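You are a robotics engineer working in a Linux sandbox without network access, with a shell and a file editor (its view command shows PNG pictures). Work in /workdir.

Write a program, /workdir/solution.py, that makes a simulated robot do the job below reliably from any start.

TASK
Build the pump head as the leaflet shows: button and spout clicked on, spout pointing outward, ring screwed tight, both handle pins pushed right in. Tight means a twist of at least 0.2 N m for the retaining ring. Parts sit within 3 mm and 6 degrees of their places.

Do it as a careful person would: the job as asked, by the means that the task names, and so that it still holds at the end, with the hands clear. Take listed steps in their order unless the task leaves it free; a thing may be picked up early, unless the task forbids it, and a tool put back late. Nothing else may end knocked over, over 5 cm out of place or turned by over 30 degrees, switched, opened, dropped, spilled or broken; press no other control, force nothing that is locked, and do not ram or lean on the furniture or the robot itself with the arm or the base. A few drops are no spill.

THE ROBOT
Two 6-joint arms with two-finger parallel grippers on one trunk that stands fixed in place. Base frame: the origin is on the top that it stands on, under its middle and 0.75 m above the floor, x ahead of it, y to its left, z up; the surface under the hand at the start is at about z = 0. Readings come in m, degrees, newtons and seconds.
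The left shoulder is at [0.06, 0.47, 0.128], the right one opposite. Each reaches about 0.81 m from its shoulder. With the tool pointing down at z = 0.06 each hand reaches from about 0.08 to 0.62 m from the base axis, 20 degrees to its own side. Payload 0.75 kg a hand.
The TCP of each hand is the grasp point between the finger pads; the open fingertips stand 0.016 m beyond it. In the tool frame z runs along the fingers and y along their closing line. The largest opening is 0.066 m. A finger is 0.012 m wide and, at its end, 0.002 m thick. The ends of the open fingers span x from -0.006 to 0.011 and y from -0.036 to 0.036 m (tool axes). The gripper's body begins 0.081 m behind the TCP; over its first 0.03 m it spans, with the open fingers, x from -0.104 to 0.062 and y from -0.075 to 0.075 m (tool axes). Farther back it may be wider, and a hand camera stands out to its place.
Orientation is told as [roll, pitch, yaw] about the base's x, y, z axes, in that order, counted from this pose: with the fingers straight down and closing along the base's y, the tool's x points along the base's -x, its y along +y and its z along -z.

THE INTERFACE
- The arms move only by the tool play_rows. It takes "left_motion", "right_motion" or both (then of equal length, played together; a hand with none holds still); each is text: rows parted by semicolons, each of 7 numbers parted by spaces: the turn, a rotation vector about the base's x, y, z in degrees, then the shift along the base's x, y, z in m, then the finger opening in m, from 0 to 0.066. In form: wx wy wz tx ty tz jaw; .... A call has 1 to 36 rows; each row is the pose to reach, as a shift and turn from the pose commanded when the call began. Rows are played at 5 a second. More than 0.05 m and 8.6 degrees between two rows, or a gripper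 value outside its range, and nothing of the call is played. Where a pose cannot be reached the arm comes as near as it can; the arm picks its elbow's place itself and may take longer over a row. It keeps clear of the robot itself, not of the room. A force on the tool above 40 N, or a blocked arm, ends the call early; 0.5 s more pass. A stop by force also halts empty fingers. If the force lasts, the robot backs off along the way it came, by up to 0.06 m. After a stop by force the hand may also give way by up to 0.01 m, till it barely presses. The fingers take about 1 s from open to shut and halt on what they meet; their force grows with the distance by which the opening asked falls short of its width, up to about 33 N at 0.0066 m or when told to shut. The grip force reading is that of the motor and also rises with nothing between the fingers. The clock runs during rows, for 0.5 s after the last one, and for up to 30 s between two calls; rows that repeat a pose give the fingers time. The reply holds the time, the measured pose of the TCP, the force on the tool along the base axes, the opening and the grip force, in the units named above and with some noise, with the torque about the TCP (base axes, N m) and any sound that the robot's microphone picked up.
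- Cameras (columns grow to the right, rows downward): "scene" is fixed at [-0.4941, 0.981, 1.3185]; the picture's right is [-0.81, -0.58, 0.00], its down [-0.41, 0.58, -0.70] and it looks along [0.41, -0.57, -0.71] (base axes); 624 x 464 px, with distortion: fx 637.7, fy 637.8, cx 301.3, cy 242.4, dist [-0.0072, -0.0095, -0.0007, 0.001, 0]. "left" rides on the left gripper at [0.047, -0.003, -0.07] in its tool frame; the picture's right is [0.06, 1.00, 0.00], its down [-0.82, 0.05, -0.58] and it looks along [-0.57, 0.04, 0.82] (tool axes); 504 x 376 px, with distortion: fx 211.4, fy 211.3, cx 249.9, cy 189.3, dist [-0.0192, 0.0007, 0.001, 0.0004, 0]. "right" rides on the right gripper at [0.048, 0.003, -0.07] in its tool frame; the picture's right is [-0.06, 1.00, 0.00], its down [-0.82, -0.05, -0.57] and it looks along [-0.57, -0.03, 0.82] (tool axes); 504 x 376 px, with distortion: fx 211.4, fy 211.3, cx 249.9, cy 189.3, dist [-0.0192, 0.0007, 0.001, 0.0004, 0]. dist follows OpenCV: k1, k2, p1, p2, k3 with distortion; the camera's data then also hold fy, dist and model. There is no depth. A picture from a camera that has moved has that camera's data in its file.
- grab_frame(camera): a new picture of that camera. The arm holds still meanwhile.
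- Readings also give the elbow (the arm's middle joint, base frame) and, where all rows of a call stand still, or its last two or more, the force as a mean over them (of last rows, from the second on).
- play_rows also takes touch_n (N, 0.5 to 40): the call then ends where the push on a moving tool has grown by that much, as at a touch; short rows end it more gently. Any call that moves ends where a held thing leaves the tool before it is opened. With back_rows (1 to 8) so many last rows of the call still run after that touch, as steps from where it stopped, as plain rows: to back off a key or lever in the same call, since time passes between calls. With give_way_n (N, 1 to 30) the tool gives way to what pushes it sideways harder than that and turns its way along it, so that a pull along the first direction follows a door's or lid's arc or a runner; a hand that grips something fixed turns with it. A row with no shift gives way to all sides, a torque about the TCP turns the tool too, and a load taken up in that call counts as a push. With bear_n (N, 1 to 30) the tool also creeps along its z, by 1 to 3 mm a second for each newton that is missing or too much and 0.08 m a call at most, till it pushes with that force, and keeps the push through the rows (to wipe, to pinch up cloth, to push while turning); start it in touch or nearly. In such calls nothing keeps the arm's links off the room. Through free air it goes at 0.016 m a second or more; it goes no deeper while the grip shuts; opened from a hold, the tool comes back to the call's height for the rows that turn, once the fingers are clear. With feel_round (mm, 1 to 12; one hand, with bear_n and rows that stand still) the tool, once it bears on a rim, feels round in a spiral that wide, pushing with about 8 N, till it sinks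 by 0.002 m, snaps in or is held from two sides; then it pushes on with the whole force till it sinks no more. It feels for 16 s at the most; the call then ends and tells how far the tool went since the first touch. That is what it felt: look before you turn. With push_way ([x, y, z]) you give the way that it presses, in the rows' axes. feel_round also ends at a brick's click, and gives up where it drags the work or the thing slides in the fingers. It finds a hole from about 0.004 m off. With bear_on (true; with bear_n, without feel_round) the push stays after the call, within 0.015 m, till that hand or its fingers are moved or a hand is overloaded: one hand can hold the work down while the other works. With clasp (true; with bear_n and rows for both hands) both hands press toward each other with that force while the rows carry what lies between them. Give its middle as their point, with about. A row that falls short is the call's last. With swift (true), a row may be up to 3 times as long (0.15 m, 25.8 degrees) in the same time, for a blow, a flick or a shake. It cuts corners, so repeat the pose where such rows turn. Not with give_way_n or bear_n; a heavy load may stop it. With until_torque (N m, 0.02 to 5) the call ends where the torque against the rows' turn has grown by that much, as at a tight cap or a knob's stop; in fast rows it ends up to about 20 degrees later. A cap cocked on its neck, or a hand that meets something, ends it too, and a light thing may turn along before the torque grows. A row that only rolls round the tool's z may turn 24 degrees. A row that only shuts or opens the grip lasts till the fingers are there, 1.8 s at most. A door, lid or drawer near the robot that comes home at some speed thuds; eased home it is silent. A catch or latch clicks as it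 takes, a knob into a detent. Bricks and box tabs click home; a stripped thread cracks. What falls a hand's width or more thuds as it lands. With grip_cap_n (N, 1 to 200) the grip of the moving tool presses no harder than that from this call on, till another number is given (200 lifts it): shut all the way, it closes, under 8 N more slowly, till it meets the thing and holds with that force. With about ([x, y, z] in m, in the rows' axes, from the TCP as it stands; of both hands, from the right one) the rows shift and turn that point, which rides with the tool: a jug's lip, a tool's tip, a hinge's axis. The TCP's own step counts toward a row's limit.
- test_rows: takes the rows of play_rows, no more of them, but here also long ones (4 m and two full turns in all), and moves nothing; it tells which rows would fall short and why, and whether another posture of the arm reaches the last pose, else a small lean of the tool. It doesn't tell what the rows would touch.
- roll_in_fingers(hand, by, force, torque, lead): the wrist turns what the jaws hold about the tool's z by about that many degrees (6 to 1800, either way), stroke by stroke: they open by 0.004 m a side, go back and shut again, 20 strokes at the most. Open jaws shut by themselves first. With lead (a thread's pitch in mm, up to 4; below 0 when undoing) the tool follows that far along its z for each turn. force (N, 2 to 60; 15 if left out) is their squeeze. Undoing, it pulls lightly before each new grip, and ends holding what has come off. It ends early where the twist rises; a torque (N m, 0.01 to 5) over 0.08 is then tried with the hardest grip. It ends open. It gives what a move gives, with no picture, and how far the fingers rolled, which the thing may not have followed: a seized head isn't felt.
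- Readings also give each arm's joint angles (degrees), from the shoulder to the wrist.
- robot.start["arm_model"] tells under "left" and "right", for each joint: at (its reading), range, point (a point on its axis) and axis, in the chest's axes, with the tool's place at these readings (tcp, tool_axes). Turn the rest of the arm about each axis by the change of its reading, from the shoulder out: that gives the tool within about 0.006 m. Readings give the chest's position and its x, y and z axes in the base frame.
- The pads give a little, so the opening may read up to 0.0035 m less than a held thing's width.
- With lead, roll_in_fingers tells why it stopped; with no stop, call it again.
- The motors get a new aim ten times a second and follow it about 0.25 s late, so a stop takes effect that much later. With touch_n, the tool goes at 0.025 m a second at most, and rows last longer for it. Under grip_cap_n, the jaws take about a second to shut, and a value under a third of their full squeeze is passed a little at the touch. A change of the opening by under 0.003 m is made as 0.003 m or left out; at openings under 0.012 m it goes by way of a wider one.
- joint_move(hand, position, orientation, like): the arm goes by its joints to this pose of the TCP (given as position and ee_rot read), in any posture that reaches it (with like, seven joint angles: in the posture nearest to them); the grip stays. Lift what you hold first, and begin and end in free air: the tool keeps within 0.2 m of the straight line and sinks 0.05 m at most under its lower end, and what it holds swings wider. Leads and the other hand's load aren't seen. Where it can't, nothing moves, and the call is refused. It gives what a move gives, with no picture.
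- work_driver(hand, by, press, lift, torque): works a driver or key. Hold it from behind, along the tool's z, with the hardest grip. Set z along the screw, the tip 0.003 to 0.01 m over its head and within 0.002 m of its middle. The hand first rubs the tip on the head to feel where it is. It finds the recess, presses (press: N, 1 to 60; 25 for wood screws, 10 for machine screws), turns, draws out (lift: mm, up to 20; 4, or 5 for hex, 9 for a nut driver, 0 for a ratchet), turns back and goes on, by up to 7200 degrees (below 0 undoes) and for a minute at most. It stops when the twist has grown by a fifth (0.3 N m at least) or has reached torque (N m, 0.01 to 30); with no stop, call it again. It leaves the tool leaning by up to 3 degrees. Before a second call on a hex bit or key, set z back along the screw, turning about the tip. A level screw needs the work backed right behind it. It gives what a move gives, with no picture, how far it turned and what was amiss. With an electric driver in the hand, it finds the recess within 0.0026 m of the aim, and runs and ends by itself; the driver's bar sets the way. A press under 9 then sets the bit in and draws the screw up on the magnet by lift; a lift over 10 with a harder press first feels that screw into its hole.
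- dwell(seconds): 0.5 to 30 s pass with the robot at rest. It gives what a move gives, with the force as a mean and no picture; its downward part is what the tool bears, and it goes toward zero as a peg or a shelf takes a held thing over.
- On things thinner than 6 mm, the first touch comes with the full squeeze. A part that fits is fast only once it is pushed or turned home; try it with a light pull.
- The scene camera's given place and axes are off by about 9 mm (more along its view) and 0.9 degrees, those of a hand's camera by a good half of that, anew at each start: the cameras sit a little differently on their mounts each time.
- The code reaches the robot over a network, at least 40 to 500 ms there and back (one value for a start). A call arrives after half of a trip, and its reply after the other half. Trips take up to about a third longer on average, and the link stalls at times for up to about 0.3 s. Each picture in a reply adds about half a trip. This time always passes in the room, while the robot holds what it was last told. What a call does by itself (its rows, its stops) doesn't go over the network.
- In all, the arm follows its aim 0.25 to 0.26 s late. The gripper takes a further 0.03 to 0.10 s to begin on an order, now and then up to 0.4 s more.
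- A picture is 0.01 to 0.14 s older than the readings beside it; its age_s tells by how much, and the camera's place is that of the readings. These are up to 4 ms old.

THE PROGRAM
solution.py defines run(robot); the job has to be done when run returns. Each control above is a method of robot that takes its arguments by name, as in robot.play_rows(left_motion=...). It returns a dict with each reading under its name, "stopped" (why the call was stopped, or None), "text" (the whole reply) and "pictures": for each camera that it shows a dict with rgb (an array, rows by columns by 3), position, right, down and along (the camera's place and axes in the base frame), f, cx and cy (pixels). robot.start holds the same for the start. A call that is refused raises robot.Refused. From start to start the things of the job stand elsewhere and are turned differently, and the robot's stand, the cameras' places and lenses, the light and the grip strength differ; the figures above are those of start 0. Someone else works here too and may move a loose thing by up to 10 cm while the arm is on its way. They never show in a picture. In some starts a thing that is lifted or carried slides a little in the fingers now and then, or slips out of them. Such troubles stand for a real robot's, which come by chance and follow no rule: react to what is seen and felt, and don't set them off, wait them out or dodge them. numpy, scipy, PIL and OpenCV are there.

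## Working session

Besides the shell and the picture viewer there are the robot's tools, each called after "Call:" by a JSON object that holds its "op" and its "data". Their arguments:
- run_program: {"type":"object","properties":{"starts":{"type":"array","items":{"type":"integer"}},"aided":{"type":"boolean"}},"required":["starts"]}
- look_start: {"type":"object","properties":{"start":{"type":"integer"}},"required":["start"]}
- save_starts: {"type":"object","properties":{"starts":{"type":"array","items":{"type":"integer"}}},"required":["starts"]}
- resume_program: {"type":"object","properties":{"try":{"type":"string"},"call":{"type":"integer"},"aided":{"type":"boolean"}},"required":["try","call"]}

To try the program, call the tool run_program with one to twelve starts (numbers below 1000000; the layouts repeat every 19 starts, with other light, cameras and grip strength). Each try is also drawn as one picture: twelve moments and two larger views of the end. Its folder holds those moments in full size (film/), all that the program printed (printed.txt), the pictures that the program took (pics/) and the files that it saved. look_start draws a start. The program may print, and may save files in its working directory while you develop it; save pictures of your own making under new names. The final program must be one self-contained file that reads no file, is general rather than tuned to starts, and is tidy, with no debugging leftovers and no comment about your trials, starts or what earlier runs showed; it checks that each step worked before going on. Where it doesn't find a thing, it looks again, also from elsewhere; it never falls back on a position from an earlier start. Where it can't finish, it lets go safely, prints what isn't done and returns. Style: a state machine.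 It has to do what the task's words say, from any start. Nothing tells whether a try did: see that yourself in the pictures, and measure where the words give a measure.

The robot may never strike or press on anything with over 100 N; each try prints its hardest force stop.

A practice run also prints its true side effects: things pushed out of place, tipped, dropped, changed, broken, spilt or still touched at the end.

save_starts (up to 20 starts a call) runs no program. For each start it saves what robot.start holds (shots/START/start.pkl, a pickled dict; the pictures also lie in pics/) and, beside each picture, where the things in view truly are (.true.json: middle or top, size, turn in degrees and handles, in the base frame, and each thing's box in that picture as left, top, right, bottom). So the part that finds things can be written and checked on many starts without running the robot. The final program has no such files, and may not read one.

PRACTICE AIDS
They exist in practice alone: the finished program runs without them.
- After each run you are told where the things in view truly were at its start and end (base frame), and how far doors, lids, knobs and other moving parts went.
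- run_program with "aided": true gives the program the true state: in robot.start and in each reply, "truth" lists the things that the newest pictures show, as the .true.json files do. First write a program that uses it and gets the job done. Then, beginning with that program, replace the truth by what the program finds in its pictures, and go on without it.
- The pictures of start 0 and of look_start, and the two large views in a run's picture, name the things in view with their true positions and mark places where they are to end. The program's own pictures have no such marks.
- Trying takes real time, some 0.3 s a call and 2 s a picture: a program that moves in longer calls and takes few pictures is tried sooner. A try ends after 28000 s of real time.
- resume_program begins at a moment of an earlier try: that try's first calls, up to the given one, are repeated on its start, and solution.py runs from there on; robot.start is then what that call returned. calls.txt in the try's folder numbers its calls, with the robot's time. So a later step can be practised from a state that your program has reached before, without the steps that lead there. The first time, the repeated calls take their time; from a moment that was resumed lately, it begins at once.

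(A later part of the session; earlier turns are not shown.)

```bash
cd /workdir; cat src/70_arm.py; cat src/80_bench.py
```

```text
# ------------------------------------------------------------------------------------------- the arms

OPEN = 66
STIFFNESS = np.array([165, 265, 280, 52, 120, 20])            # N m for each radian that a joint is held back
JOINT_SETS = [3, 4, 5], [0, 3, 4, 5], [0, 2, 3, 4, 5], [0, 1, 3, 4, 5], [0, 1, 2, 3, 4, 5]   # the finest first


class Trouble(Exception):
    """A step did not go as it should."""


class Lost(Trouble):
    """A thing is not where it was thought to be."""

    def __init__(self, thing):
        super().__init__(f'the {thing.kind} is not where it was')
        thing.lost = True


class Arm(Eye):
    """A soft arm. Its joints rest below their aim and stick, so each aim has to lead its joint."""

    def __init__(self, robot, name):
        super().__init__(name, robot.start)
        self.robot, self.other = robot, None
        self.load = self.grip = None                         # the thing in the hand and the grip on it
        self.taken = self.held = None                        # the grip's site in the tool's frame: last sure, and now
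        self.asked, self.aim, self.clicks = OPEN, None, 0
        self.way_out = None                                  # while the hand is in a tight place: the pose to leave by
        self.read(robot.start)

    def read(self, reply):
        self.q = backward(self.side, read_pose(reply, self.name))
        self.opening = reply[self.name + '_gripper_width'] / MM
        self.torque, self.squeeze = np.array(reply[self.name + '_torque']), reply[self.name + '_grip_force']

    def pose(self):
        return self.tool(self.q)

    def point(self):
        """The load's pose in the tool's frame."""
        return self.held @ inverse(self.grip.site)

    def dots(self):
        """Dots on the hand and its load."""
        dots = apply(self.pose(), hand_dots(round(self.opening)))
        return np.vstack([dots, apply(self.pose() @ self.point(), self.load.shape.dots[::5])]) if self.load else dots

    def load_box(self):
        """The box round the load in the tool's frame, in millimetres."""
        if self.load:
            corners = apply(self.point(), self.load.shape.corners) / MM
            return np.array([corners.min(0), corners.max(0)])

    def look(self, correction=None):
        """A new view, from where the joints put the camera; a correction of that place may be known."""
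        view = self.view(self.robot.grab_frame(camera=self.name)['pictures'][self.name], self.q, self.opening)
        if correction:
            view.camera.value = correction.value @ view.camera.value
        beside = hand(round(self.other.opening)).triangles(inverse(view.camera.value) @ self.other.pose())
        view.cover(np.vstack([view.covers, beside]))
        return view

    def hand_sights(self, view, camera):
        """The sights of this hand, which rides with its camera, in a view of the other hand."""
        def slim_part(points, contour):
            return contour & (points[:, 2] > -45 * MM)
        tool = inverse(self.mount.value)
        return [Sight(view, shape, camera, tool @ shift(y=side * self.opening / 2), choose=slim_part, most=MOST / 2)
                for side, shape in FINGERS.items()] + [Sight(view, HAND_BODY, camera, tool, weight=0)]

    # ---- reach

    def readings(self, M):
        """The joint readings at which the tool truly stands at one or many poses, and their room in degrees."""
        q = backward(self.side, M)
        q = 2 * q - self.true_joints(q)
        return q, np.minimum(q - LOWEST, HIGHEST - q) / DEG

    def joints(self, M):
        q, room = self.readings(M)
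        return np.clip(q, LOWEST, HIGHEST) if (room > -1.5).all() else None

    def strain(self, M):
        """How awkward one or many poses are, from 0 up; endless if out of reach."""
        q, room = self.readings(M)
        near_ends = ramp(room, np.array([4, 5, 35, 30, 15, 25]), 0) @ [2, 1, 3, 1, 1, 1]
        return np.where((room > [1, 1, 12, 2, 2, 2]).all(-1), near_ends + 0.5 * levers(q)[..., 1], np.inf)

    def raised(self, M, height):
        """The joint readings for the pose M, lifted till fingers and load are above a height, and leant if need be."""
        ends = np.vstack([TIP_Z * EZ, *([box_corners(self.load_box())] if self.load else [])])
        lowest = apply(M, ends * MM)[:, 2].min()
        outward = unit((M[:3, 3] - SHOULDER * [1, self.side, 1]) * [1, 1, 0])
        for lean in (0, 8, 16, 25, 35):
            q = self.joints(nudge(M, np.r_[EZ * max(0, height * MM - lowest), np.cross(outward, EZ) * lean * DEG]))
            if q is not None:
                return q

    # ---- orders

    def lead(self, q, way):
        """How far the aim has to lie from q to move each joint one way (-1 or 1), or to leave it at rest (0)."""
        load = levers(q)
        sag = np.array([0, 0.16, 0, 0, 0, 0]) + load * [0, 1.7, 0.47, 0.31, 0.16, 0]
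        stick = np.array([0.13, 0.47, 0.38, 0.13, 0.2, 0.14]) + abs(load) * [0, 0.94, 0, 0, 0, 0]
        return (way * stick - sag) * DEG

    def home(self, q):
        """Goes to some joint readings by an absolute order, after which the aim is known exactly."""
        aim = q + self.lead(q, 0)
        M = forward(self.side, aim)
        angles = Rotation.from_matrix(M[:3, :3] @ DOWN[:3, :3]).as_euler('xyz', degrees=True)
        self.note(self.robot.joint_move(hand=self.name, position=M[:3, 3].tolist(), orientation=angles.tolist()), aim)

    def rows(self, aims):
        start = forward(self.side, self.aim)
        steps = [gap(forward(self.side, q), start) for q in aims]
        return ';'.join('%.4f %.4f %.4f %.6f %.6f %.6f %.4f' % (*d[3:] / DEG, *d[:3], self.asked * MM) for d in steps)

    def play(self, aims, opening=None, others=None, **options):
        """Sends the aims as rows of one call, with the other arm's if there are any."""
        self.asked = self.asked if opening is None else min(opening, OPEN)
        orders = {self: aims, self.other: others} if others else {self: aims}
        reply = self.robot.play_rows(**{arm.name + '_motion': arm.rows(a) for arm, a in orders.items()}, **options)
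        self.other.read(reply)
        for arm, a in orders.items():
            arm.note(reply, a[-1])
        self.clicks += len(re.findall('snap|click', reply['text']))
        if self.load and ('left the tool' in str(reply['stopped']) or self.opening < 0.4 * self.grip.width):
            raise Lost(self.drop())
        if reply['stopped']:
            raise Trouble(f"the {self.name} arm was stopped: {reply['stopped']}")

    def note(self, reply, aim):
        self.read(reply)
        if reply['stopped']:
            self.aim = self.q.copy()
        elif re.search('out of reach|f[ae]ll short', reply['text']):
            self.aim = self.q + self.lead(self.q, 0)
        else:
            self.aim = np.array(aim)

    def drop(self):
        """Notes that the load has left the grip, and where; returns it. It may still be between the fingers."""
        thing, self.load, self.way_out = self.load, None, self.pose() @ shift(z=-30)
        thing.value = self.pose() @ self.point()
        thing.last_seen = thing.centre()
        return thing

    # ---- moves

    def step(self, change, rows=1):
        """Moves the joints by a small change and leaves them at rest."""
        q, way = self.q, ways(change)
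        aims = [q + change * k / rows + self.lead(q, way) for k in [*range(rows + 1), rows, rows]]
        self.play(aims + [q + change + self.lead(q, 0)])

    def settle(self, goal, tolerance, point=np.eye(4), tries=8):
        """Steps till a pose that rides with the tool is at the goal, within a tolerance along the goal's axes."""
        scale = np.kron(np.eye(2), goal[:3, :3].T) / (UNITS * tolerance)[:, None]
        extra = np.zeros(6)
        for _ in range(tries):
            miss = scale @ gap(goal, self.pose() @ point)
            if abs(miss).max() < 1:
                return
            slopes = scale @ jacobian(self.side, self.true_joints(self.q), point)
            for joints in JOINT_SETS:
                change = np.zeros(6)
                change[joints] = np.linalg.lstsq(slopes[:, joints], miss, rcond=None)[0]
                if abs(miss - slopes @ change).max() < 0.75:
                    break
            if abs(change).max() > 5 * DEG:
                self.line(goal @ inverse(point), speed=5)
                continue
            before = self.q
            self.step(change + extra * ways(change), 1 + int(abs(change).max() / (2 * DEG)))
            stuck = (change != 0) & (abs(self.q - before) < 0.04 * DEG)
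            extra = np.where(stuck, np.minimum(extra + 0.07 * DEG, 0.3 * DEG), 0)

    def follow(self, path, opening=None, **options):
        """Plays a path of joint readings and leaves the joints at rest."""
        path = np.array([self.q, *path])
        way = ways(np.diff(path, axis=0))
        aims = [q + self.lead(q, w) for q, w in zip([*path, path[-1], path[-1]], [way[0], *way, way[-1], 0])]
        for part in np.array_split(aims, (len(aims) + 13) // 14):
            self.play(part, opening, **options)

    def swing(self, *corners, opening=None):
        """Goes through some joint readings, from each to the next on the shortest way of the joints."""
        self.follow(joint_path([self.q, *corners]), opening, swift=True)

    def line(self, M, opening=None, speed=15):
        """Goes to the pose M on a straight line, by up to speed mm a row."""
        start = self.pose()
        d = gap(M, start)
        rows = int(1.3 * max(np.linalg.norm(d[:3]) / MM / speed, np.linalg.norm(d[3:]) / DEG / 5)) + 1
        path, room = self.readings(np.array([nudge(start, d * f) for f in eased(rows)]))
        if not (room > np.minimum(-0.8, room[0] - 0.3)).all():
            raise Trouble(f'the {self.name} arm cannot reach there')
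        self.follow(path, opening)

    def leave(self):
        """Goes straight out of a tight place."""
        M, self.way_out = self.way_out, None
        self.line(M, speed=8)

    def pushing(self, force, point):
        """Aims that build up a force (N, base axes) at a pose that rides with the tool, and keep it a while."""
        q, slopes = self.q, jacobian(self.side, self.true_joints(self.q), point)
        way = ways(np.linalg.solve(slopes, np.r_[unit(force) * 2 * MM, 0, 0, 0]))
        return [q + self.lead(q, way) + slopes[:3].T @ force / STIFFNESS * min(1, k / 5) for k in range(8)]

    def easing(self):
        """Aims that take all push off the tool."""
        return list(np.linspace(self.aim, self.q + self.lead(self.q, 0), 4)[1:])

    def fingers(self, opening):
        """Moves the fingers alone."""
        self.play([self.aim] * 3, opening)


def ways(change):
    return np.clip(change / (0.02 * DEG), -1, 1)


def joint_path(corners):
    """The rows of joint readings on a way through some corners, slower at each of them."""
    path = []
    for a, b in zip(corners, corners[1:]):
        turned = np.abs(b - a) / DEG
        if turned.max() > 0.01:
            rows = int(max(turned @ [0.21, 0.21, 0.17, 0.08, 0.08, 0], turned.sum() / 11)) + 2
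            path += [a + (b - a) * f for f in eased(rows)]
    return path or corners[-1:]


def eased(n):
    """n fractions of a way, with a soft start and a soft end."""
    t = np.arange(1, n + 1) / n
    return t - 0.6 * np.sin(2 * np.pi * t) / (2 * np.pi)
# ------------------------------------------------------------------------------------------ the bench

SURVEY = [(0, 220, 200, -120, 15), (15, 200, 240, -30, -10), (40, 280, 240, 0, -10), (70, 440, 240, -30, -10),
          (65, 420, 220, 50, 0), (40, 360, 220, -70, 10), (25, 250, 200, 100, 15)]
SAFE_HEIGHT = 85                                             # above everything that may stand on the mat
SNUG = [0.8, 0.25, 1.2, 0.8, 0.8, 1.5, 3.5]                  # how well a load's place in the fingers is known
SLIPPED = [3, 0.25, 3, 1, 10, 3, 12]
LARGE = ['tray', 'housing', 'handle', 'ring', 'button', 'bellows']
SMALL = ['valve', 'pin', 'pin', 'spout', 'spring']
LEAST_SCORES = collections.defaultdict(lambda: 0.37, housing=0.22, tray=0.27, pin=0.3, spout=0.3)


def lookouts(tilts, distances):
    """Tool poses from which the hand's camera looks at the origin."""
    to_tool = DOWN @ turn(EY, 15) @ shift(-47, 0, 70)
    return np.array([turn(EZ, around) @ turn(EY, tilt) @ shift(z=away) @ turn(EZ, roll) @ to_tool
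                     for around in range(0, 360, 20) for tilt in tilts for away in distances
                     for roll in (0, 35, -35, 180, 145, -145)])


OVERLOOKS = lookouts((25, 40), (240, 280))


class LoadFit:
    """The load of a hand, as its own camera and maybe others show it."""

    def __init__(self, arm, own, views):
        self.arm, self.camera = arm, own.camera
        self.site = Node(self.tool() @ arm.held)
        self.sights = [Sight(view, arm.load.shape, self.site, inverse(arm.grip.site), choose=self.stress, most=MOST)
                       for view in views]

    def stress(self, points, contour):
        """The tip of a pin matters most."""
        return 1 + 2 * (points[:, 2] < 2 * MM) * (self.arm.load.kind == 'pin')

    def tool(self):
        return self.camera.value @ inverse(self.arm.mount.value)

    def held(self):
        return inverse(self.tool()) @ self.site.value

    def tie(self, sigma):
        """The tie that keeps the load where it was taken: along and about the tool's axes, and about the site's."""
        def misses():
            d, axis = gap(self.held(), self.arm.taken), self.arm.taken[:3, 2]
            return np.r_[d[:3] / MM, (d[3:] - axis * (axis @ d[3:])) / DEG, axis @ d[3:] / DEG] / sigma
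        return Tie([self.site, self.camera], misses)

    def search(self, sights):
        """Tries the ways in which the load may have turned and slid between the pads, coarsely and then finely."""
        R, sights = self.tool()[:3, :3], sorted(sights, key=lambda sight: sight.node is not self.site)
        self.site.value = self.tool() @ self.arm.taken
        for fineness, reach, step, blur in ((4, 6, 1, 1.5), (1.5, 3, 0.33, 0.6)):
            shifts = grid((reach, step), (0, 1), (reach, step)) * MM @ R.T
            if self.arm.load.kind not in ROUND:
                slide(sights, [self.site.value @ turn(EZ, a * fineness) for a in range(-9, 10)], shifts, blur=blur)
            poses = [nudge(self.site.value, np.r_[0, 0, 0, R[:, 1] * a * fineness * DEG]) for a in range(-6, 7)]
            slide(sights, poses, shifts, blur=blur)

    def take_over(self, slipped):
        arm = self.arm
        arm.held = self.held()
        arm.taken = arm.held if slipped else arm.taken
        arm.load.value = arm.pose() @ arm.point()


class Bench:
    """The two arms and the things before them."""

    def __init__(self, robot):
        self.robot = robot
        self.arms = left, right = [Arm(robot, name) for name in SIDES]
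        left.other, right.other = right, left
        self.things = [Thing(kind) for kind in LARGE + SMALL]
        self.pump, self.fitted = self.thing('housing'), {}   # the fitted parts, with their poses in the housing
        self.part = None                                     # the part whose turn it is
        self.ground, self.scenery = np.ones(PLAN.shape[:2], np.uint8), np.zeros((0, 3))

    def thing(self, kind):
        return next((t for t in self.things if t.kind == kind), None)

    def holder(self, thing):
        return next((arm for arm in self.arms if arm.load and arm.load is thing), None)

    def free_arms(self):
        return [arm for arm in self.arms if not arm.load]

    def standing(self):
        return [t for t in self.things if not t.lost and not self.holder(t)]

    def join(self, thing, M):
        """Counts a part as one with the housing from now on, at a pose in the housing's frame."""
        self.things.remove(thing)
        self.fitted[thing] = M
        self.reshape()

    def single_out(self, thing):
        """Counts a fitted part as a thing of its own again."""
        thing.value = self.pump.value @ self.fitted.pop(thing)
        self.things.append(thing)
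        self.reshape()

    def reshape(self):
        outer = [(t.shape, M) for t, M in self.fitted.items() if t.kind not in ('valve', 'spring')]
        self.pump.shape = SHAPES['housing'].joined(outer)

    def obstacles(self, near=None, but=None):
        """Dots on all that a hand has to keep clear of; dense only about one place, if one is given."""
        dots = np.vstack([t.dots() for t in self.standing() if t is not but] + [self.scenery[:0]])
        if near is None:
            return np.vstack([dots[::5], self.scenery])
        away = np.linalg.norm(dots[:, :2] - near[:2], axis=1)
        scenery = self.scenery[np.linalg.norm(self.scenery[:, :2] - near[:2], axis=1) < 0.3]
        return np.vstack([dots[away < 0.07], dots[(away >= 0.07) & (away < 0.3)][::8], scenery])

    # ---- looking

    def sweep(self, arm):
        """Views of an arm's half of the bench; the arm begins and ends parked."""
        views = []
        for place in SURVEY:
            arm.swing(arm.joints(polar(arm.side, *place)))
            views.append(arm.look())
        arm.swing(arm.joints(parking(arm)))
        return views

    def take_stock(self):
        """Looks the bench over with both hand cameras, finds how the arms are off and where the things lie."""
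        views = [arm.view(self.robot.start['pictures'][arm.name], arm.q, arm.opening) for arm in self.arms]
        for arm in self.arms:
            arm.home(arm.joints(parking(arm)))
        for arm in self.arms:
            views += self.sweep(arm)
            arm.find_mount([view for view in views if view.eye is arm])
        line_up(views)
        for kinds, reaches in ((LARGE, (6, 4, 3)), (SMALL, (3, 2))):
            for thing in (t for t in self.things if t.kind in kinds):
                self.locate(thing, views)
                if thing.kind == 'tray':
                    self.ground = open_ground(views, self.standing())
            bundle(views, self.standing(), reaches)
        for thing in self.standing():
            thing.last_seen = thing.centre()
        self.ground = open_ground(views, self.standing())
        self.scenery = scenery(self.ground)

    def locate(self, thing, views, within=np.inf, hints=()):
        """Looks for a lost thing in some views, within a distance of where it was."""
        beyond = np.linalg.norm(PLAN - thing.last_seen[:2], axis=2) - within
        found = find(thing, views, self.standing(), cv2.erode(self.ground, disc(0.01)) * (beyond < 0.03), hints)
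        if found and found.score > 0.85 * LEAST_SCORES[thing.kind] and beyond[cells(found.centre())] < 0:
            thing.value, thing.lost = found.value, False
            if thing is self.pump:
                self.refit(thing, views, 4, None)

    def overlook(self, place, count, blindness=lambda camera: 0):
        """Views of a place from above, from several sides, by the free hand that is best placed for it."""
        poses, views = pose(p=place * [1, 1, 0]) @ OVERLOOKS, []
        arm = min(self.free_arms(), key=lambda arm: np.percentile(arm.strain(poses).clip(0, 9), 20))
        self.park(arm.other)
        dots = np.vstack([self.obstacles(), arm.other.dots()])
        cameras, costs = (poses @ arm.mount.value)[:, :3, 3], arm.strain(poses)
        for _ in range(count):
            _, k = cheapest(costs, lambda k: blindness(cameras[k]) if clearance(poses[k], dots, OPEN, OPEN) > 15
                            else np.inf)
            if k is not None:
                self.travel(arm, poses[k], OPEN)
                views.append(arm.look())
                costs = costs + 4 * ramp(np.linalg.norm(cameras - cameras[k], axis=1), 0.2, 0)
        return views

    def inspect(self, part):
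        """Views of a part on the pump, from the sides on which the pump hides it least."""
        marks, covers = part.dots()[part.shape.few], self.pump.shape.triangles(self.pump.value)
        return self.overlook(part.centre(), 2, lambda camera: 12 * hidden(marks - camera, covers - camera).mean())

    def refit(self, thing, views, reach=12, turns=(0, -6, 6, -12, 12)):
        """Fits a thing to some views near where it was; returns False if they show that it is not there.

        With no turns to try, it may be turned any way."""
        for arm in self.arms:
            if arm.load:
                arm.load.value = arm.pose() @ arm.point()
        before, sights = thing.value, sights_of(thing, views, [t for t in self.things if not t.lost])
        if len(paint_marks(sights)) < 4:
            return True
        shifts = grid(*[(reach, 1 + reach / 40)] * 2, (3 + reach / 8, 3)) * MM
        upright = thing.kind in ROUND and abs(before[2, 2]) > 0.9
        slide(sights, [before] if upright or turns is None else [thing.spun(a) for a in turns], shifts)
        if turns is None:
            orient(sights)
        adjust(sights, [thing.resting(sinking=3)])
        if not shown(thing, sights):
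            thing.value = before
            return False
        thing.last_seen = thing.centre()
        return True

    def fit(self, thing, *details, **more):
        if not self.refit(thing, *details, **more):
            thing.mirages.append(thing.centre())
            raise Lost(thing)

    def fit_load(self, arm, view):
        """Finds how the load sits in the fingers, from the hand's own picture."""
        load = LoadFit(arm, view, [view])
        sights = load.sights + [Sight(view, t.shape, fixed(t), weight=0) for t in self.standing() if t is self.pump]
        view.camera.free = False
        adjust(sights, [load.tie(SNUG)])
        load.take_over(improve(sights, [load.tie(SLIPPED)], lambda: load.search(sights), 0.1, load.sights))

    def fit_offer(self, giver, views):
        """Finds a load that is held out to the other hand, as that hand's joints have it, in the views of both."""
        own, fingers = giver.look(), []
        load = LoadFit(giver, own, [*views, own])
        for view in views:
            view.camera.free = False
            giver.other.cover(view)
            fingers += giver.hand_sights(view, own.camera)
        sights, reckoned = load.sights + fingers, own.camera.value
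        ties = [tie(own.camera, reckoned, [4, 4, 4, 0.8, 0.8, 0.8])]

        def place(slipped=True):
            own.camera.value = reckoned
            if slipped:
                load.search(load.sights[-1:])
            slide(sights, [load.site.value], grid(*[(12, 1.5)] * 3) * MM, [own.camera], 2)

        place(False)
        adjust(sights, ties + [load.tie(SNUG)])
        load.take_over(improve(sights, ties + [load.tie(SLIPPED)], place, 0.03, load.sights))
        giver.load.value = load.tool() @ giver.point()

    # ---- moving

    def travel(self, arm, M, opening=None, floor=SAFE_HEIGHT):
        """Takes the hand to a pose by the first way that keeps well clear of all, or else by the clearest."""
        if arm.joints(M) is None:
            raise Trouble(f'the {arm.name} arm cannot reach there')
        dots, load = np.vstack([self.obstacles(), arm.other.dots()]), arm.load_box()
        widths = min(arm.opening, opening or OPEN), max(arm.opening, opening or 0)
        ends = [(N, clearance(N, dots, *widths, load)) for N in (arm.pose(), M)]

        def lack(N):
            wanted = min([14] + [room - 1 + 0.1 * distance(N, end) for end, room in ends])
            return wanted - clearance(N, dots, *widths, load)

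        best = 9, None
        for corners in detours(arm, M, floor * (np.linalg.norm(gap(M, arm.pose())[:2]) > 0.04)):
            path = np.array([arm.q] + joint_path([arm.q] + corners))
            best = min(best, (max(lack(arm.tool(q)) for q in [*path, *(path[1:] + path[:-1]) / 2]), corners), key=first)
            if best[0] <= 0:
                break
        if best[1] is None:
            raise Trouble(f'the {arm.name} arm finds no clear way')
        arm.swing(*best[1], opening=opening)

    def park(self, arm):
        """Takes an arm out of the other one's way."""
        if distance(arm.pose(), parking(arm)) > 40:
            self.travel(arm, parking(arm))


def detours(arm, M, floor):
    """Ways to a pose that rise to a height or more, as the joint readings at their corners; the plainest first.

    A way may begin by backing off, pass the arm's parking place, and end along the fingers."""
    heights = [height for height in (0, 40, SAFE_HEIGHT, 105, 130, 160, 200, 240) if height >= floor]
    for parks, out, back, height in itertools.product((0, 1), (0, 50), (0, 50), heights):
        start, end = arm.pose() @ shift(z=-out), M @ shift(z=-back)
        corners = [arm.joints(start) if out else arm.q, arm.raised(start, height), *[arm.joints(parking(arm))] * parks,
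                   arm.raised(end, height), arm.joints(end), arm.joints(M)]
        if all(q is not None for q in corners):
            yield corners


def parking(arm):
    return polar(arm.side, 5, 240, 240) @ shift(z=100 if arm.load else 0)


def paint_marks(sights):
    return [mark for sight, others in (covering(sights) if sights else []) for mark in sight.paint_marks(others)]


def shown(thing, sights):
    """Whether the pictures show a thing's edges and paints where it is thought to be; no clear view may deny it."""
    score = min([mean_score(sights)] + [1.6 * sight.score for sight in sights if sight.count > 25])
    return score > LEAST_SCORES[thing.kind] * thing.clearness() and np.mean(paint_marks(sights) + [0]) > 0.35


def scenery(ground):
    """Dots on the robot's column and on a slope, as steep as the leaflet, that rises over all unknown ground."""
    depth = cv2.distanceTransform(1 - ground, cv2.DIST_L2, 3)[::5, ::5] * CELL
    k = (depth > 0) & (depth < 0.15) & (PLAN[::5, ::5, 0] > -0.08)
    column = [circle(np.interp(z, (0.065, 0.12), (0.05, 0.02)), 16) + z * EZ for z in np.arange(0, 0.4, 0.015)]
    return np.vstack([np.c_[PLAN[::5, ::5][k], 0.02 + 1.5 * depth[k]], *column])
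```

```bash
cd /workdir; cat src/75_grips.py; cat src/82_plans.py
```

```text
# ---------------------------------------------------------------------------------------------- grips

PAD_X, TIP_Z = 2.5, 16                                       # the middle and the end of the pads in the tool's frame
SPINS = np.arange(0, 360, 15)


class Grip:
    """A way to take a part: the pads close on a site whose z is a cylinder's axis, and reach past it by a depth."""

    def __init__(self, site, width, depth, spin=0, pitch=0, pad=PAD_X):
        self.site, self.width = site @ turn(EZ, spin), width
        self.held = shift(pad, 0, TIP_Z - depth) @ inverse(turn(EY, pitch) @ DOWN)       # the site in the tool's frame
        self.tool = self.site @ inverse(self.held)                                       # the tool in the part's frame
        self.wide = np.clip(width + 9, 13.5, OPEN)


def grips(site, width, depth, pitches=(0, 10, 20), spins=SPINS):
    """Families of grips, pitched either way; those of one family differ only by a turn about the site's axis."""
    pitches = sorted({sign * pitch for pitch in pitches for sign in (1, -1)} - {-180})
    return [[Grip(site, width, depth, spin, pitch) for spin in spins] for pitch in pitches]


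def singly(families):
    return [[grip] for family in families for grip in family]


def flanks(site, width, depth, spin=90, pitches=(90,)):
    """Grips from the flat sides of the spout."""
    return singly(grips(site, width, depth, pitches, [side + a for side in (spin, spin + 180) for a in (0, -12, 12)]))


FITTING = {                                                  # grips with which a part can go to its place
    'housing': grips(shift(z=50), 53.6, 3.5),
    'pump': grips(shift(z=60), 59.8, 6),
    'valve': grips(shift(z=29), 9.8, 4, (0, 10, 20, 30)),
    'spring': grips(shift(z=29), 23, 4, (0, 10, 20, 30)),
    'bellows': grips(shift(z=42.5), 11, 3.3),
    'button': grips(shift(z=11), 40, 5),
    'ring': grips(shift(z=11), 59.8, 6),
    'spout': singly(grips(shift(z=27), 16.8, 5, spins=(0, 180))),
    'handle': singly(grips(shift(-69.9, 0, 8), 12.6, 4.5, spins=(90, 270))),
    'pin': grips(shift(z=30.5), 12.6, 4, (60, 70, 80))[3:],
}
SHIFTING = {                                                 # grips with which it can be laid elsewhere or passed on
    'valve': grips(shift(z=5), 5.2, 2.3, (65, 90, 115, 180)) + grips(shift(z=26), 9.8, 3, (45, 75, 105)),
    'spring': grips(shift(z=7), 23, 4, (65, 90, 115)) + grips(shift(z=27), 23, 4, (45,)),
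    'bellows': grips(shift(z=14), 47.8, 5, (65, 90, 115, 160, 180)) + grips(shift(z=28), 47.8, 4, (0, 30, 40, 48, 54)),
    'button': grips(shift(z=1), 46.5, 5, (135, 155, 180)) + grips(shift(z=11), 40, 4, (30, 40, 50)),
    'ring': grips(shift(z=8), 59.8, 4, (135, 155, 180)) + grips(shift(z=11), 59.8, 4, (30, 40, 50)),
    'spout': sum((flanks(shift(x, 0, 26.8) @ ON_SIDE, 8.6, 4) for x in (19, 26, 31)), [])
             + flanks(shift(45, 0, 15) @ turn(EY, -19), 8.6, 4) + flanks(shift(z=5), 9.4, 4)
             + flanks(shift(z=17.5) @ ON_SIDE, 35, 4) + singly(grips(shift(z=4), 9.4, 4, (135, 160, 180), (0, 180))),
    'handle': singly(grips(shift(-69.9, 0, 8), 12.6, 4, (35, 50), (90, 270)))
              + singly(sum((grips(shift(-30, y, 8), 12.6, 4, (0, 20, 40), (0, 180)) for y in (47.7, -47.7)), [])),
    'pin': grips(shift(z=30.5), 12.6, 4, (0, 45, 90, 105, 120)) + grips(shift(z=7), 4.4, 2, (65, 90, 115, 180)),
}


def box_corners(box):
    return np.array(list(itertools.product(*box.T)))


def clearance(M, dots, shut, opened, load=None, mat=0):
    """How many mm the hand at pose M, its fingers between two openings, keeps from the mat and from some dots."""
    boxes = [*HAND_BOXES] + ([] if load is None else [load])
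    tips = box_corners(np.array([(-2, -opened / 2 - 2, TIP_Z), (8, opened / 2 + 2, TIP_Z)]))
    least = apply(M, np.vstack([tips, *map(box_corners, boxes)]) * MM)[:, 2].min() / MM - mat
    points = M[:3, :3].T @ (dots - M[:3, 3]).T / MM
    x, y, back = points[0], abs(points[1]), TIP_Z - points[2]
    fingers = np.max([-back, back - 97, 0.94 * (-2 - 0.36 * back - x), x - 8 - 0.2 * back,
                      0.92 * (y - opened / 2 - 2 - 0.43 * back), shut / 2 + 0.1 * back - y], 0)
    gaps = [np.maximum(low[:, None] - points, points - high[:, None]).max(0) for low, high in boxes]
    return np.min([fingers, *gaps], initial=least)


def over_mat(M, opening):
    """A tool pose, lifted if need be till the hand clears the mat."""
    return shift(z=max(0, -clearance(M, np.zeros((0, 3)), opening, opening))) @ M


def cramped(M, dots, grip, opened, mat=0):
    """The cost of the lack of room for a grip; endless if the hand would run into something."""
    room = clearance(M, dots, grip.width, opened, mat=mat)
    return 2 * ramp(room, 7, 0) ** 2 + 3 * ramp(room, 0.5, -1) if room > -1 else np.inf
# ------------------------------------------------------------------------------------------- planning

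# A part's seats in the housing; how far out along its axis it enters and is fed to; how well it is aimed;
# the cost of a view that is good enough for that; and how far from its seat it may end up.
Fit = collections.namedtuple('Fit', 'seats entry stages tolerance view leeway')
FITS = {
    'valve': Fit([shift(z=14)], 12, [4], [0.6, 0.6, 1, 1.5, 1.5, 30], 1.5, [3, 3, 3]),
    'spring': Fit([shift(z=20)], 9, [3], [0.8, 0.8, 1, 1.5, 1.5, 30], 1.5, [3, 3, 3]),
    'bellows': Fit([shift(z=20)], 34, [28, 15, 1.5], [0.5, 0.5, 1, 0.7, 0.7, 30], 1.5, [3, 3, 3]),
    'button': Fit([shift(z=58)], 8, [2], [0.5, 0.5, 1, 1, 1, 30], 1.5, [4, 4, 4]),
    'ring': Fit([shift(z=52)], 10, [0.5], [0.5, 0.5, 1, 0.6, 0.6, 30], 1.5, [3, 3, 3]),
    'spout': Fit([shift(64.2, 0, 18.9)], 11, [6], [0.4, 0.4, 1, 1, 1, 1], 1, [4, 4, 4]),
    'handle': Fit([shift(z=27.7)], 16.5, [5, 0.5], [1, 0.8, 1, 0.6, 0.6, 0.6], 1, [1.8, 3, 3]),
    'pin': Fit([shift(0, side * 30, 35.7) @ turn(EX, -side * 90) for side in (1, -1)],
               24, [20, 13, 5], [0.4, 0.4, 1, 1, 1, 30], 0.75, [3, 3, 18]),
}
HANDLE_GAP = 4                                               # the handle comes down this far short of its stops
APPROACH = shift(-18, 0, -50)                                # from a grip to the pose at which its thing is looked at
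STANCES = np.array([pose(p=MIDDLE + spot) @ turn(EZ, yaw)
                    for spot in grid((0.17, 0.02), (0.21, 0.02), (0, 1)) for yaw in range(0, 360, 30)])
MEETINGS = np.array([pose(p=MIDDLE + spot + EZ * z) @ turn(EZ, yaw) @ turn(EX, roll) @ turn(EY, pitch)
                     for spot in grid((0.1, 0.1), (0.1, 0.1), (0, 1)) for z in (0.09, 0.14, 0.2, 0.3)
                     for yaw, roll, pitch in grid((40, 20), (15, 15), (20, 20))])
LOOKOUTS = lookouts((30, 42, 54, 66), (140, 165, 200, 245, 300))
PIN_HEAD = shift(z=35)

# A way for a part into a hand; if the other hand passes it on, that hand's grip and the pose at which they meet.
Route = collections.namedtuple('Route', 'cost arm grip tool first meeting')
# A way to work on the pump, with poses in the housing's frame.
Option = collections.namedtuple('Option', 'cost arm grip tool above seat route')


def effort(arm, M):
    """The cost of one or many tool poses: the arm's strain and the tool's lean."""
    lean = np.arccos(np.clip(-M[..., 2, 2], -1, 1)) / DEG
    return arm.strain(M) + np.where(lean < 56, (lean / 25) ** 2, np.inf)


def price(option, stances):
    """The cost of an option with the pump at one or many poses."""
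    return option.cost + effort(option.arm, stances @ option.tool) + 0.3 * option.arm.strain(stances @ option.above)


class Planner(Bench):
    """Chooses hands, grips and places."""

    def takings(self, thing, families):
        """For each free arm and each family of grips, the easiest way to take a thing where it lies."""
        dots, mat = self.obstacles(thing.centre(), thing), thing.lowest() / MM * (thing.lowest() < 5 * MM)
        for arm, family in itertools.product(self.free_arms(), families):
            tools = thing.value @ np.array([grip.tool for grip in family])
            cost, k = cheapest(effort(arm, tools) + 0.3 * arm.strain(tools @ APPROACH),
                               lambda k: cramped(tools[k], dots, family[k], family[k].wide, mat))
            if k is not None:
                yield Route(cost, arm, family[k], family[k].tool, None, None)

    def room(self, thing, grip):
        """How many mm a hand with some grip on a thing keeps from the other things."""
        M = thing.value @ grip.tool
        return clearance(M, self.obstacles(M[:3, 3], thing), grip.width, grip.wide, mat=-5)

    def holds(self, thing, families=()):
        """The ways to have a part in a hand with a grip of some families, or with any; the easiest first."""
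        arm, families = self.holder(thing), families or SHIFTING[thing.kind] + FITTING[thing.kind]
        if arm:
            return [Route(0, arm, arm.grip, inverse(arm.point()), None, None) for f in families if arm.grip in f]
        return sorted(self.takings(thing, families), key=first)

    def passing(self, giving, grips):
        """The easiest way for the other hand to take a part over with one of some grips, or None."""
        giver, taker, dots = giving.arm, giving.arm.other, self.obstacles()
        fingers, best = apply(giving.tool, hand_dots(round(giving.grip.width + 6))), None
        for grip in grips:
            a, b = giving.tool[:3, 2], grip.tool[:3, 2]
            room = min(clearance(grip.tool @ back, fingers, grip.width, grip.wide, mat=-1000)
                       for back in (np.eye(4), APPROACH)) if angle(a, b) > 70 else 0
            least = 4 + giving.cost + 3 * ramp(room, 8, 2) + (angle(b, -EZ) / 25) ** 2
            if room > 2 and (best is None or least < best.cost - 1):
                across = unit(b - a) * giver.side
                up = unit(np.cross(across, np.cross(0.01 * giving.tool[:3, 0] - a - b, across)))
                X = MEETINGS @ inverse(pose(np.c_[np.cross(across, up), across, up], grip.site[:3, 3]))
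                hands = (giver, X @ giving.tool), (taker, X @ grip.tool), (taker, X @ grip.tool @ APPROACH)
                over_pump = ramp(np.linalg.norm(X[:, :2, 3] - self.pump.value[:2, 3], axis=1), 0.13, 0.06)
                cost, k = cheapest(sum(arm.strain(M) for arm, M in hands) + 6 * X[:, 2, 3] + over_pump, lambda k: max(
                    0 if clearance(M[k], dots, 0, OPEN) > 25 else np.inf for _, M in hands))
                if k is not None and (best is None or least + cost < best.cost):
                    best = Route(least + cost, taker, grip, grip.tool, giving.grip, X[k])
        return best

    def free_seats(self, kind):
        return [seat for seat in FITS[kind].seats
                if all(t.kind != kind or distance(M, seat) > 30 for t, M in self.fitted.items())]

    def seat_of(self, part, slack=1):
        """The free seat in which a part sits, by what was last seen and heard of it; else None."""
        for seat in [] if part.unfit else self.free_seats(part.kind):
            M = inverse(self.pump.value @ seat) @ part.value
            turned = angle(M[:3, 2], EZ) if part.kind in ROUND else np.linalg.norm(log_turn(M[:3, :3])) / DEG
            if max(*abs(M[:3, 3]) / MM / FITS[part.kind].leeway, turned / (10 if part.kind == 'pin' else 6)) < slack:
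                return seat

    def on_pump(self, part):
        under = relief([self.pump])[cells(part.dots())]
        return np.any((under > 0) & (part.dots()[:, 2] > 18 * MM))

    def fittings(self, thing):
        """The options for bringing a part to a free seat: at once, or else by way of the other hand."""
        options = self.seatings(thing, self.holds(thing, FITTING[thing.kind]))
        if all(option.cost + (angle(option.tool[:3, 2], -EZ) / 25) ** 2 > 3 for option in options):
            givings = [way for way in self.holds(thing) if self.holder(thing) or self.room(thing, way.grip) > 2]
            for family in FITTING[thing.kind]:
                routes = filter(None, (self.passing(giving, family) for giving in givings))
                options += self.seatings(thing, sorted(itertools.islice(routes, 4), key=first)[:2])
        return options

    def seatings(self, thing, routes):
        fit, options, spins = FITS[thing.kind], [], SPINS if thing.kind in ROUND else [0]
        for route, seat, spin in itertools.product(routes, self.free_seats(thing.kind), spins):
            seat = shift(-HANDLE_GAP * (thing.kind == 'handle')) @ seat @ turn(EZ, spin)
            tool, outside = seat @ shift(z=fit.stages[-1]) @ route.tool, seat @ shift(z=fit.entry + 9)
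            if tool[2, 2] < -0.55:
                cost = route.cost / 2 + cramped(tool, self.pump.shape.dots, route.grip, route.grip.width + 4)
                above = shift(z=SAFE_HEIGHT + 6 - outside[2, 3] / MM) @ outside @ route.tool
                options.append(Option(cost, route.arm, route.grip, tool, above, seat, route))
        return [option for option in options if option.cost < np.inf]

    def pokings(self, arm, seat):
        """The options for pushing on the head of a pin with an edge of the shut fingers."""
        head, options = seat @ PIN_HEAD, []
        for swing, lean, (spin, x) in itertools.product(range(-30, 31, 15), (30, 40, 50), ((0, 7.9), (180, -1.9))):
            edge, slant = shift(x, 0, TIP_Z), turn(EZ, heading(head[:3, 2]) + swing) @ turn(EY, lean) @ turn(EZ, spin)
            tool = pose(p=head[:3, 3] - MM * EZ) @ slant @ DOWN @ inverse(edge)
            above = pose(p=0.03 * head[:3, 2] + 0.05 * EZ) @ tool
            options.append(Option((swing / 30) ** 2 + (50 - lean) / 30, arm, Grip(edge, 0, 0), tool, above, seat, None))
        return options

    def screwings(self):
        """The options for taking the ring from straight above."""
        grips = [Grip(shift(z=62), 59.8, 5, spin, pad=0) for spin in range(0, 360, 5)]
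        return [Option(0, arm, grip, grip.tool, grip.tool @ shift(z=-35), None, None)
                for arm in self.arms for grip in grips]

    def easiest(self, options):
        """The cost of the best of some options with the pump where it stands, and that option."""
        def hindrance(k):
            option = options[k]
            M = self.pump.value @ option.tool
            tight = 0.5 * cramped(M, self.obstacles(M[:3, 3], self.pump), option.grip, option.grip.width + 4)
            if not option.route or tight == np.inf:
                return tight
            return tight + 2 * max(0, self.lookout_for(option)[0] - FITS[self.part.kind].view)

        cost, k = cheapest(np.array([price(option, self.pump.value) for option in options]), hindrance)
        return cost, None if k is None else options[k]

    def crowding(self, stances):
        """The cost of places for the pump that are out of the way or near other things."""
        dots, spots = self.obstacles(but=self.pump), stances[:, :2, 3]
        room = 118 if any(t.kind == 'ring' for t in self.fitted) else 90
        gaps = [cKDTree(dots[dots[:, 2] > low * MM, :2]).query(spots)[0] / MM - radius
                for low, radius in ((0, 60), (8.5, 80), (24, room), (120, 135))]
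        return np.sum(((spots - MIDDLE[:2]) / 0.13) ** 2, 1) + 2 * ramp(np.min(gaps, 0), 12, -25), np.min(gaps[:2], 0)

    def trouble_at(self, stance, teams):
        """The cost of a step with the pump at some pose, with all that would hinder the hands and their sight."""
        now, self.pump.value = self.pump.value, stance
        cost = min(sum(self.easiest(role)[0] for role in team) for team in teams)
        self.pump.value = now
        return cost

    def pump_move(self, teams, urge):
        """A better place for the pump, if moving it is worth while: arm, grip and goal; else None.

        Each team lists roles that have to be filled at once, and each role lists its options."""
        stances = np.vstack([[self.pump.value], STANCES])
        costs, gaps = self.crowding(stances)
        staying = urge + costs[0] + 2 * self.trouble_at(self.pump.value, teams)
        stances, costs = STANCES[gaps[1:] > 5], costs[1:][gaps[1:] > 5]
        least = np.min([sum(functools.reduce(np.minimum, (price(o, stances) for o in role), np.inf + costs)
                            for role in team) for team in teams], 0)
        families = FITTING['pump' if any(t.kind == 'ring' for t in self.fitted) else 'housing']
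        routes = list(self.takings(self.pump, singly(families)))
        if not routes:
            return None
        carrying = 0.25 * np.array([route.cost + effort(route.arm, stances @ route.tool) for route in routes])
        costs += carrying.min(0) + 2 * np.linalg.norm(stances[:, :3, 3] - self.pump.value[:3, 3], axis=1)
        rough, best = costs + 2 * least, (staying - 2.5, None)
        for _ in range(16):
            k = rough.argmin()
            if rough[k] < best[0]:
                route, total = routes[carrying[:, k].argmin()], costs[k] + 2 * self.trouble_at(stances[k], teams)
                best = min(best, (total, (route.arm, route.grip, stances[k])), key=first)
                rough[np.linalg.norm((stances - stances[k])[:, :2] * [1, 1, 1, 8], axis=(1, 2)) < 0.6] = np.inf
        return best[1]

    def lookout_for(self, option):
        """The cost of the pose from which the other hand best sees a part about to enter its seat, and that pose."""
        part, watcher, around = self.part.shape, option.arm.other, self.pump.dots()
        goal = self.pump.value @ option.seat @ shift(z=FITS[self.part.kind].entry + 2.5)
        M, target = goal @ option.route.tool, apply(goal, part.centre * [0, 0, 0.5])
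        around = around[np.linalg.norm(around - target, axis=1) < 0.02 + part.radius]
        marks = np.vstack([apply(goal, part.dots[part.few]), around[np.linspace(0, len(around) - 1, 140).astype(int)]])
        covers = np.vstack([hand(round(option.grip.width)).triangles(M), part.triangles(goal),
                            self.pump.shape.triangles(self.pump.value)])
        worker = [apply(N, hand_dots(OPEN)) for N in (M, self.pump.value @ option.tool, self.pump.value @ option.above)]
        dots = np.vstack([self.obstacles(target), *worker])
        poses = pose(p=target) @ LOOKOUTS
        cameras = (poses @ watcher.mount.value)[:, :3, 3]

        def unseen(k):
            if clearance(poses[k], dots, OPEN, OPEN) < 12:
                return np.inf
            x, y, z = apply(inverse(poses[k] @ watcher.mount.value), marks).T
            blocks = np.vstack([covers, hand(OPEN).triangles(poses[k])]) - cameras[k]
            seen = (abs(x) < 1.1 * z) & (abs(y) < 0.8 * z) & ~hidden(marks - cameras[k], blocks)
            return -0.7 * np.log(np.clip(seen.reshape(2, -1).mean(1) / 0.35, 0.01, 1)).sum()

        blur = np.linalg.norm(cameras - target, axis=1) / (0.4 + abs(unit(cameras - target) @ M[:3, 1]))
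        cost, k = cheapest(0.3 * watcher.strain(poses) + np.log(blur / 0.1), unseen)
        return cost, None if k is None else poses[k]

    def free_spot(self, arm):
        """A pose in which to lay the load on the bare mat, with the hand upright, where it is easy to take again."""
        def awkward(M):
            tool = M @ inverse(arm.point())
            return angle(tool[:3, 2], -EZ) + 3 * distance(tool, over_mat(tool, arm.grip.wide))

        shape, dots, spins = arm.load.shape, self.obstacles(), SPINS if arm.load.kind in ROUND else [0]
        M = min((laid(shape, rest @ turn(EZ, spin)) for rest in RESTS[arm.load.kind] for spin in spins), key=awkward)
        steps = np.repeat(grid((0.18, 0.02), (0.3, 0.02), (0, 1)), 12, 0)
        goals = np.array([pose(p=MIDDLE + 0.15 * arm.side * EY + step) @ turn(EZ, 30 * k) @ M
                          for k, step in enumerate(steps)])
        tools = goals @ inverse(arm.point())
        outlines = goals[:, :2, :3] @ shape.dots[shape.few[::2]].T + goals[:, :2, 3:]
        free = cKDTree(dots[:, :2]).query(outlines.transpose(0, 2, 1), distance_upper_bound=0.06)[0].min(1)
        costs = np.sum((steps / 0.12) ** 2, 1) + np.where(free > 0.012, 10 * ramp(free, 0.06, 0.012), np.inf)
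        _, k = cheapest(costs + arm.strain(tools), lambda k: cramped(tools[k], dots, arm.grip, OPEN, -100))
        if k is None:
            raise Trouble(f'there is no free spot for the {arm.load.kind}')
        return goals[k]
```

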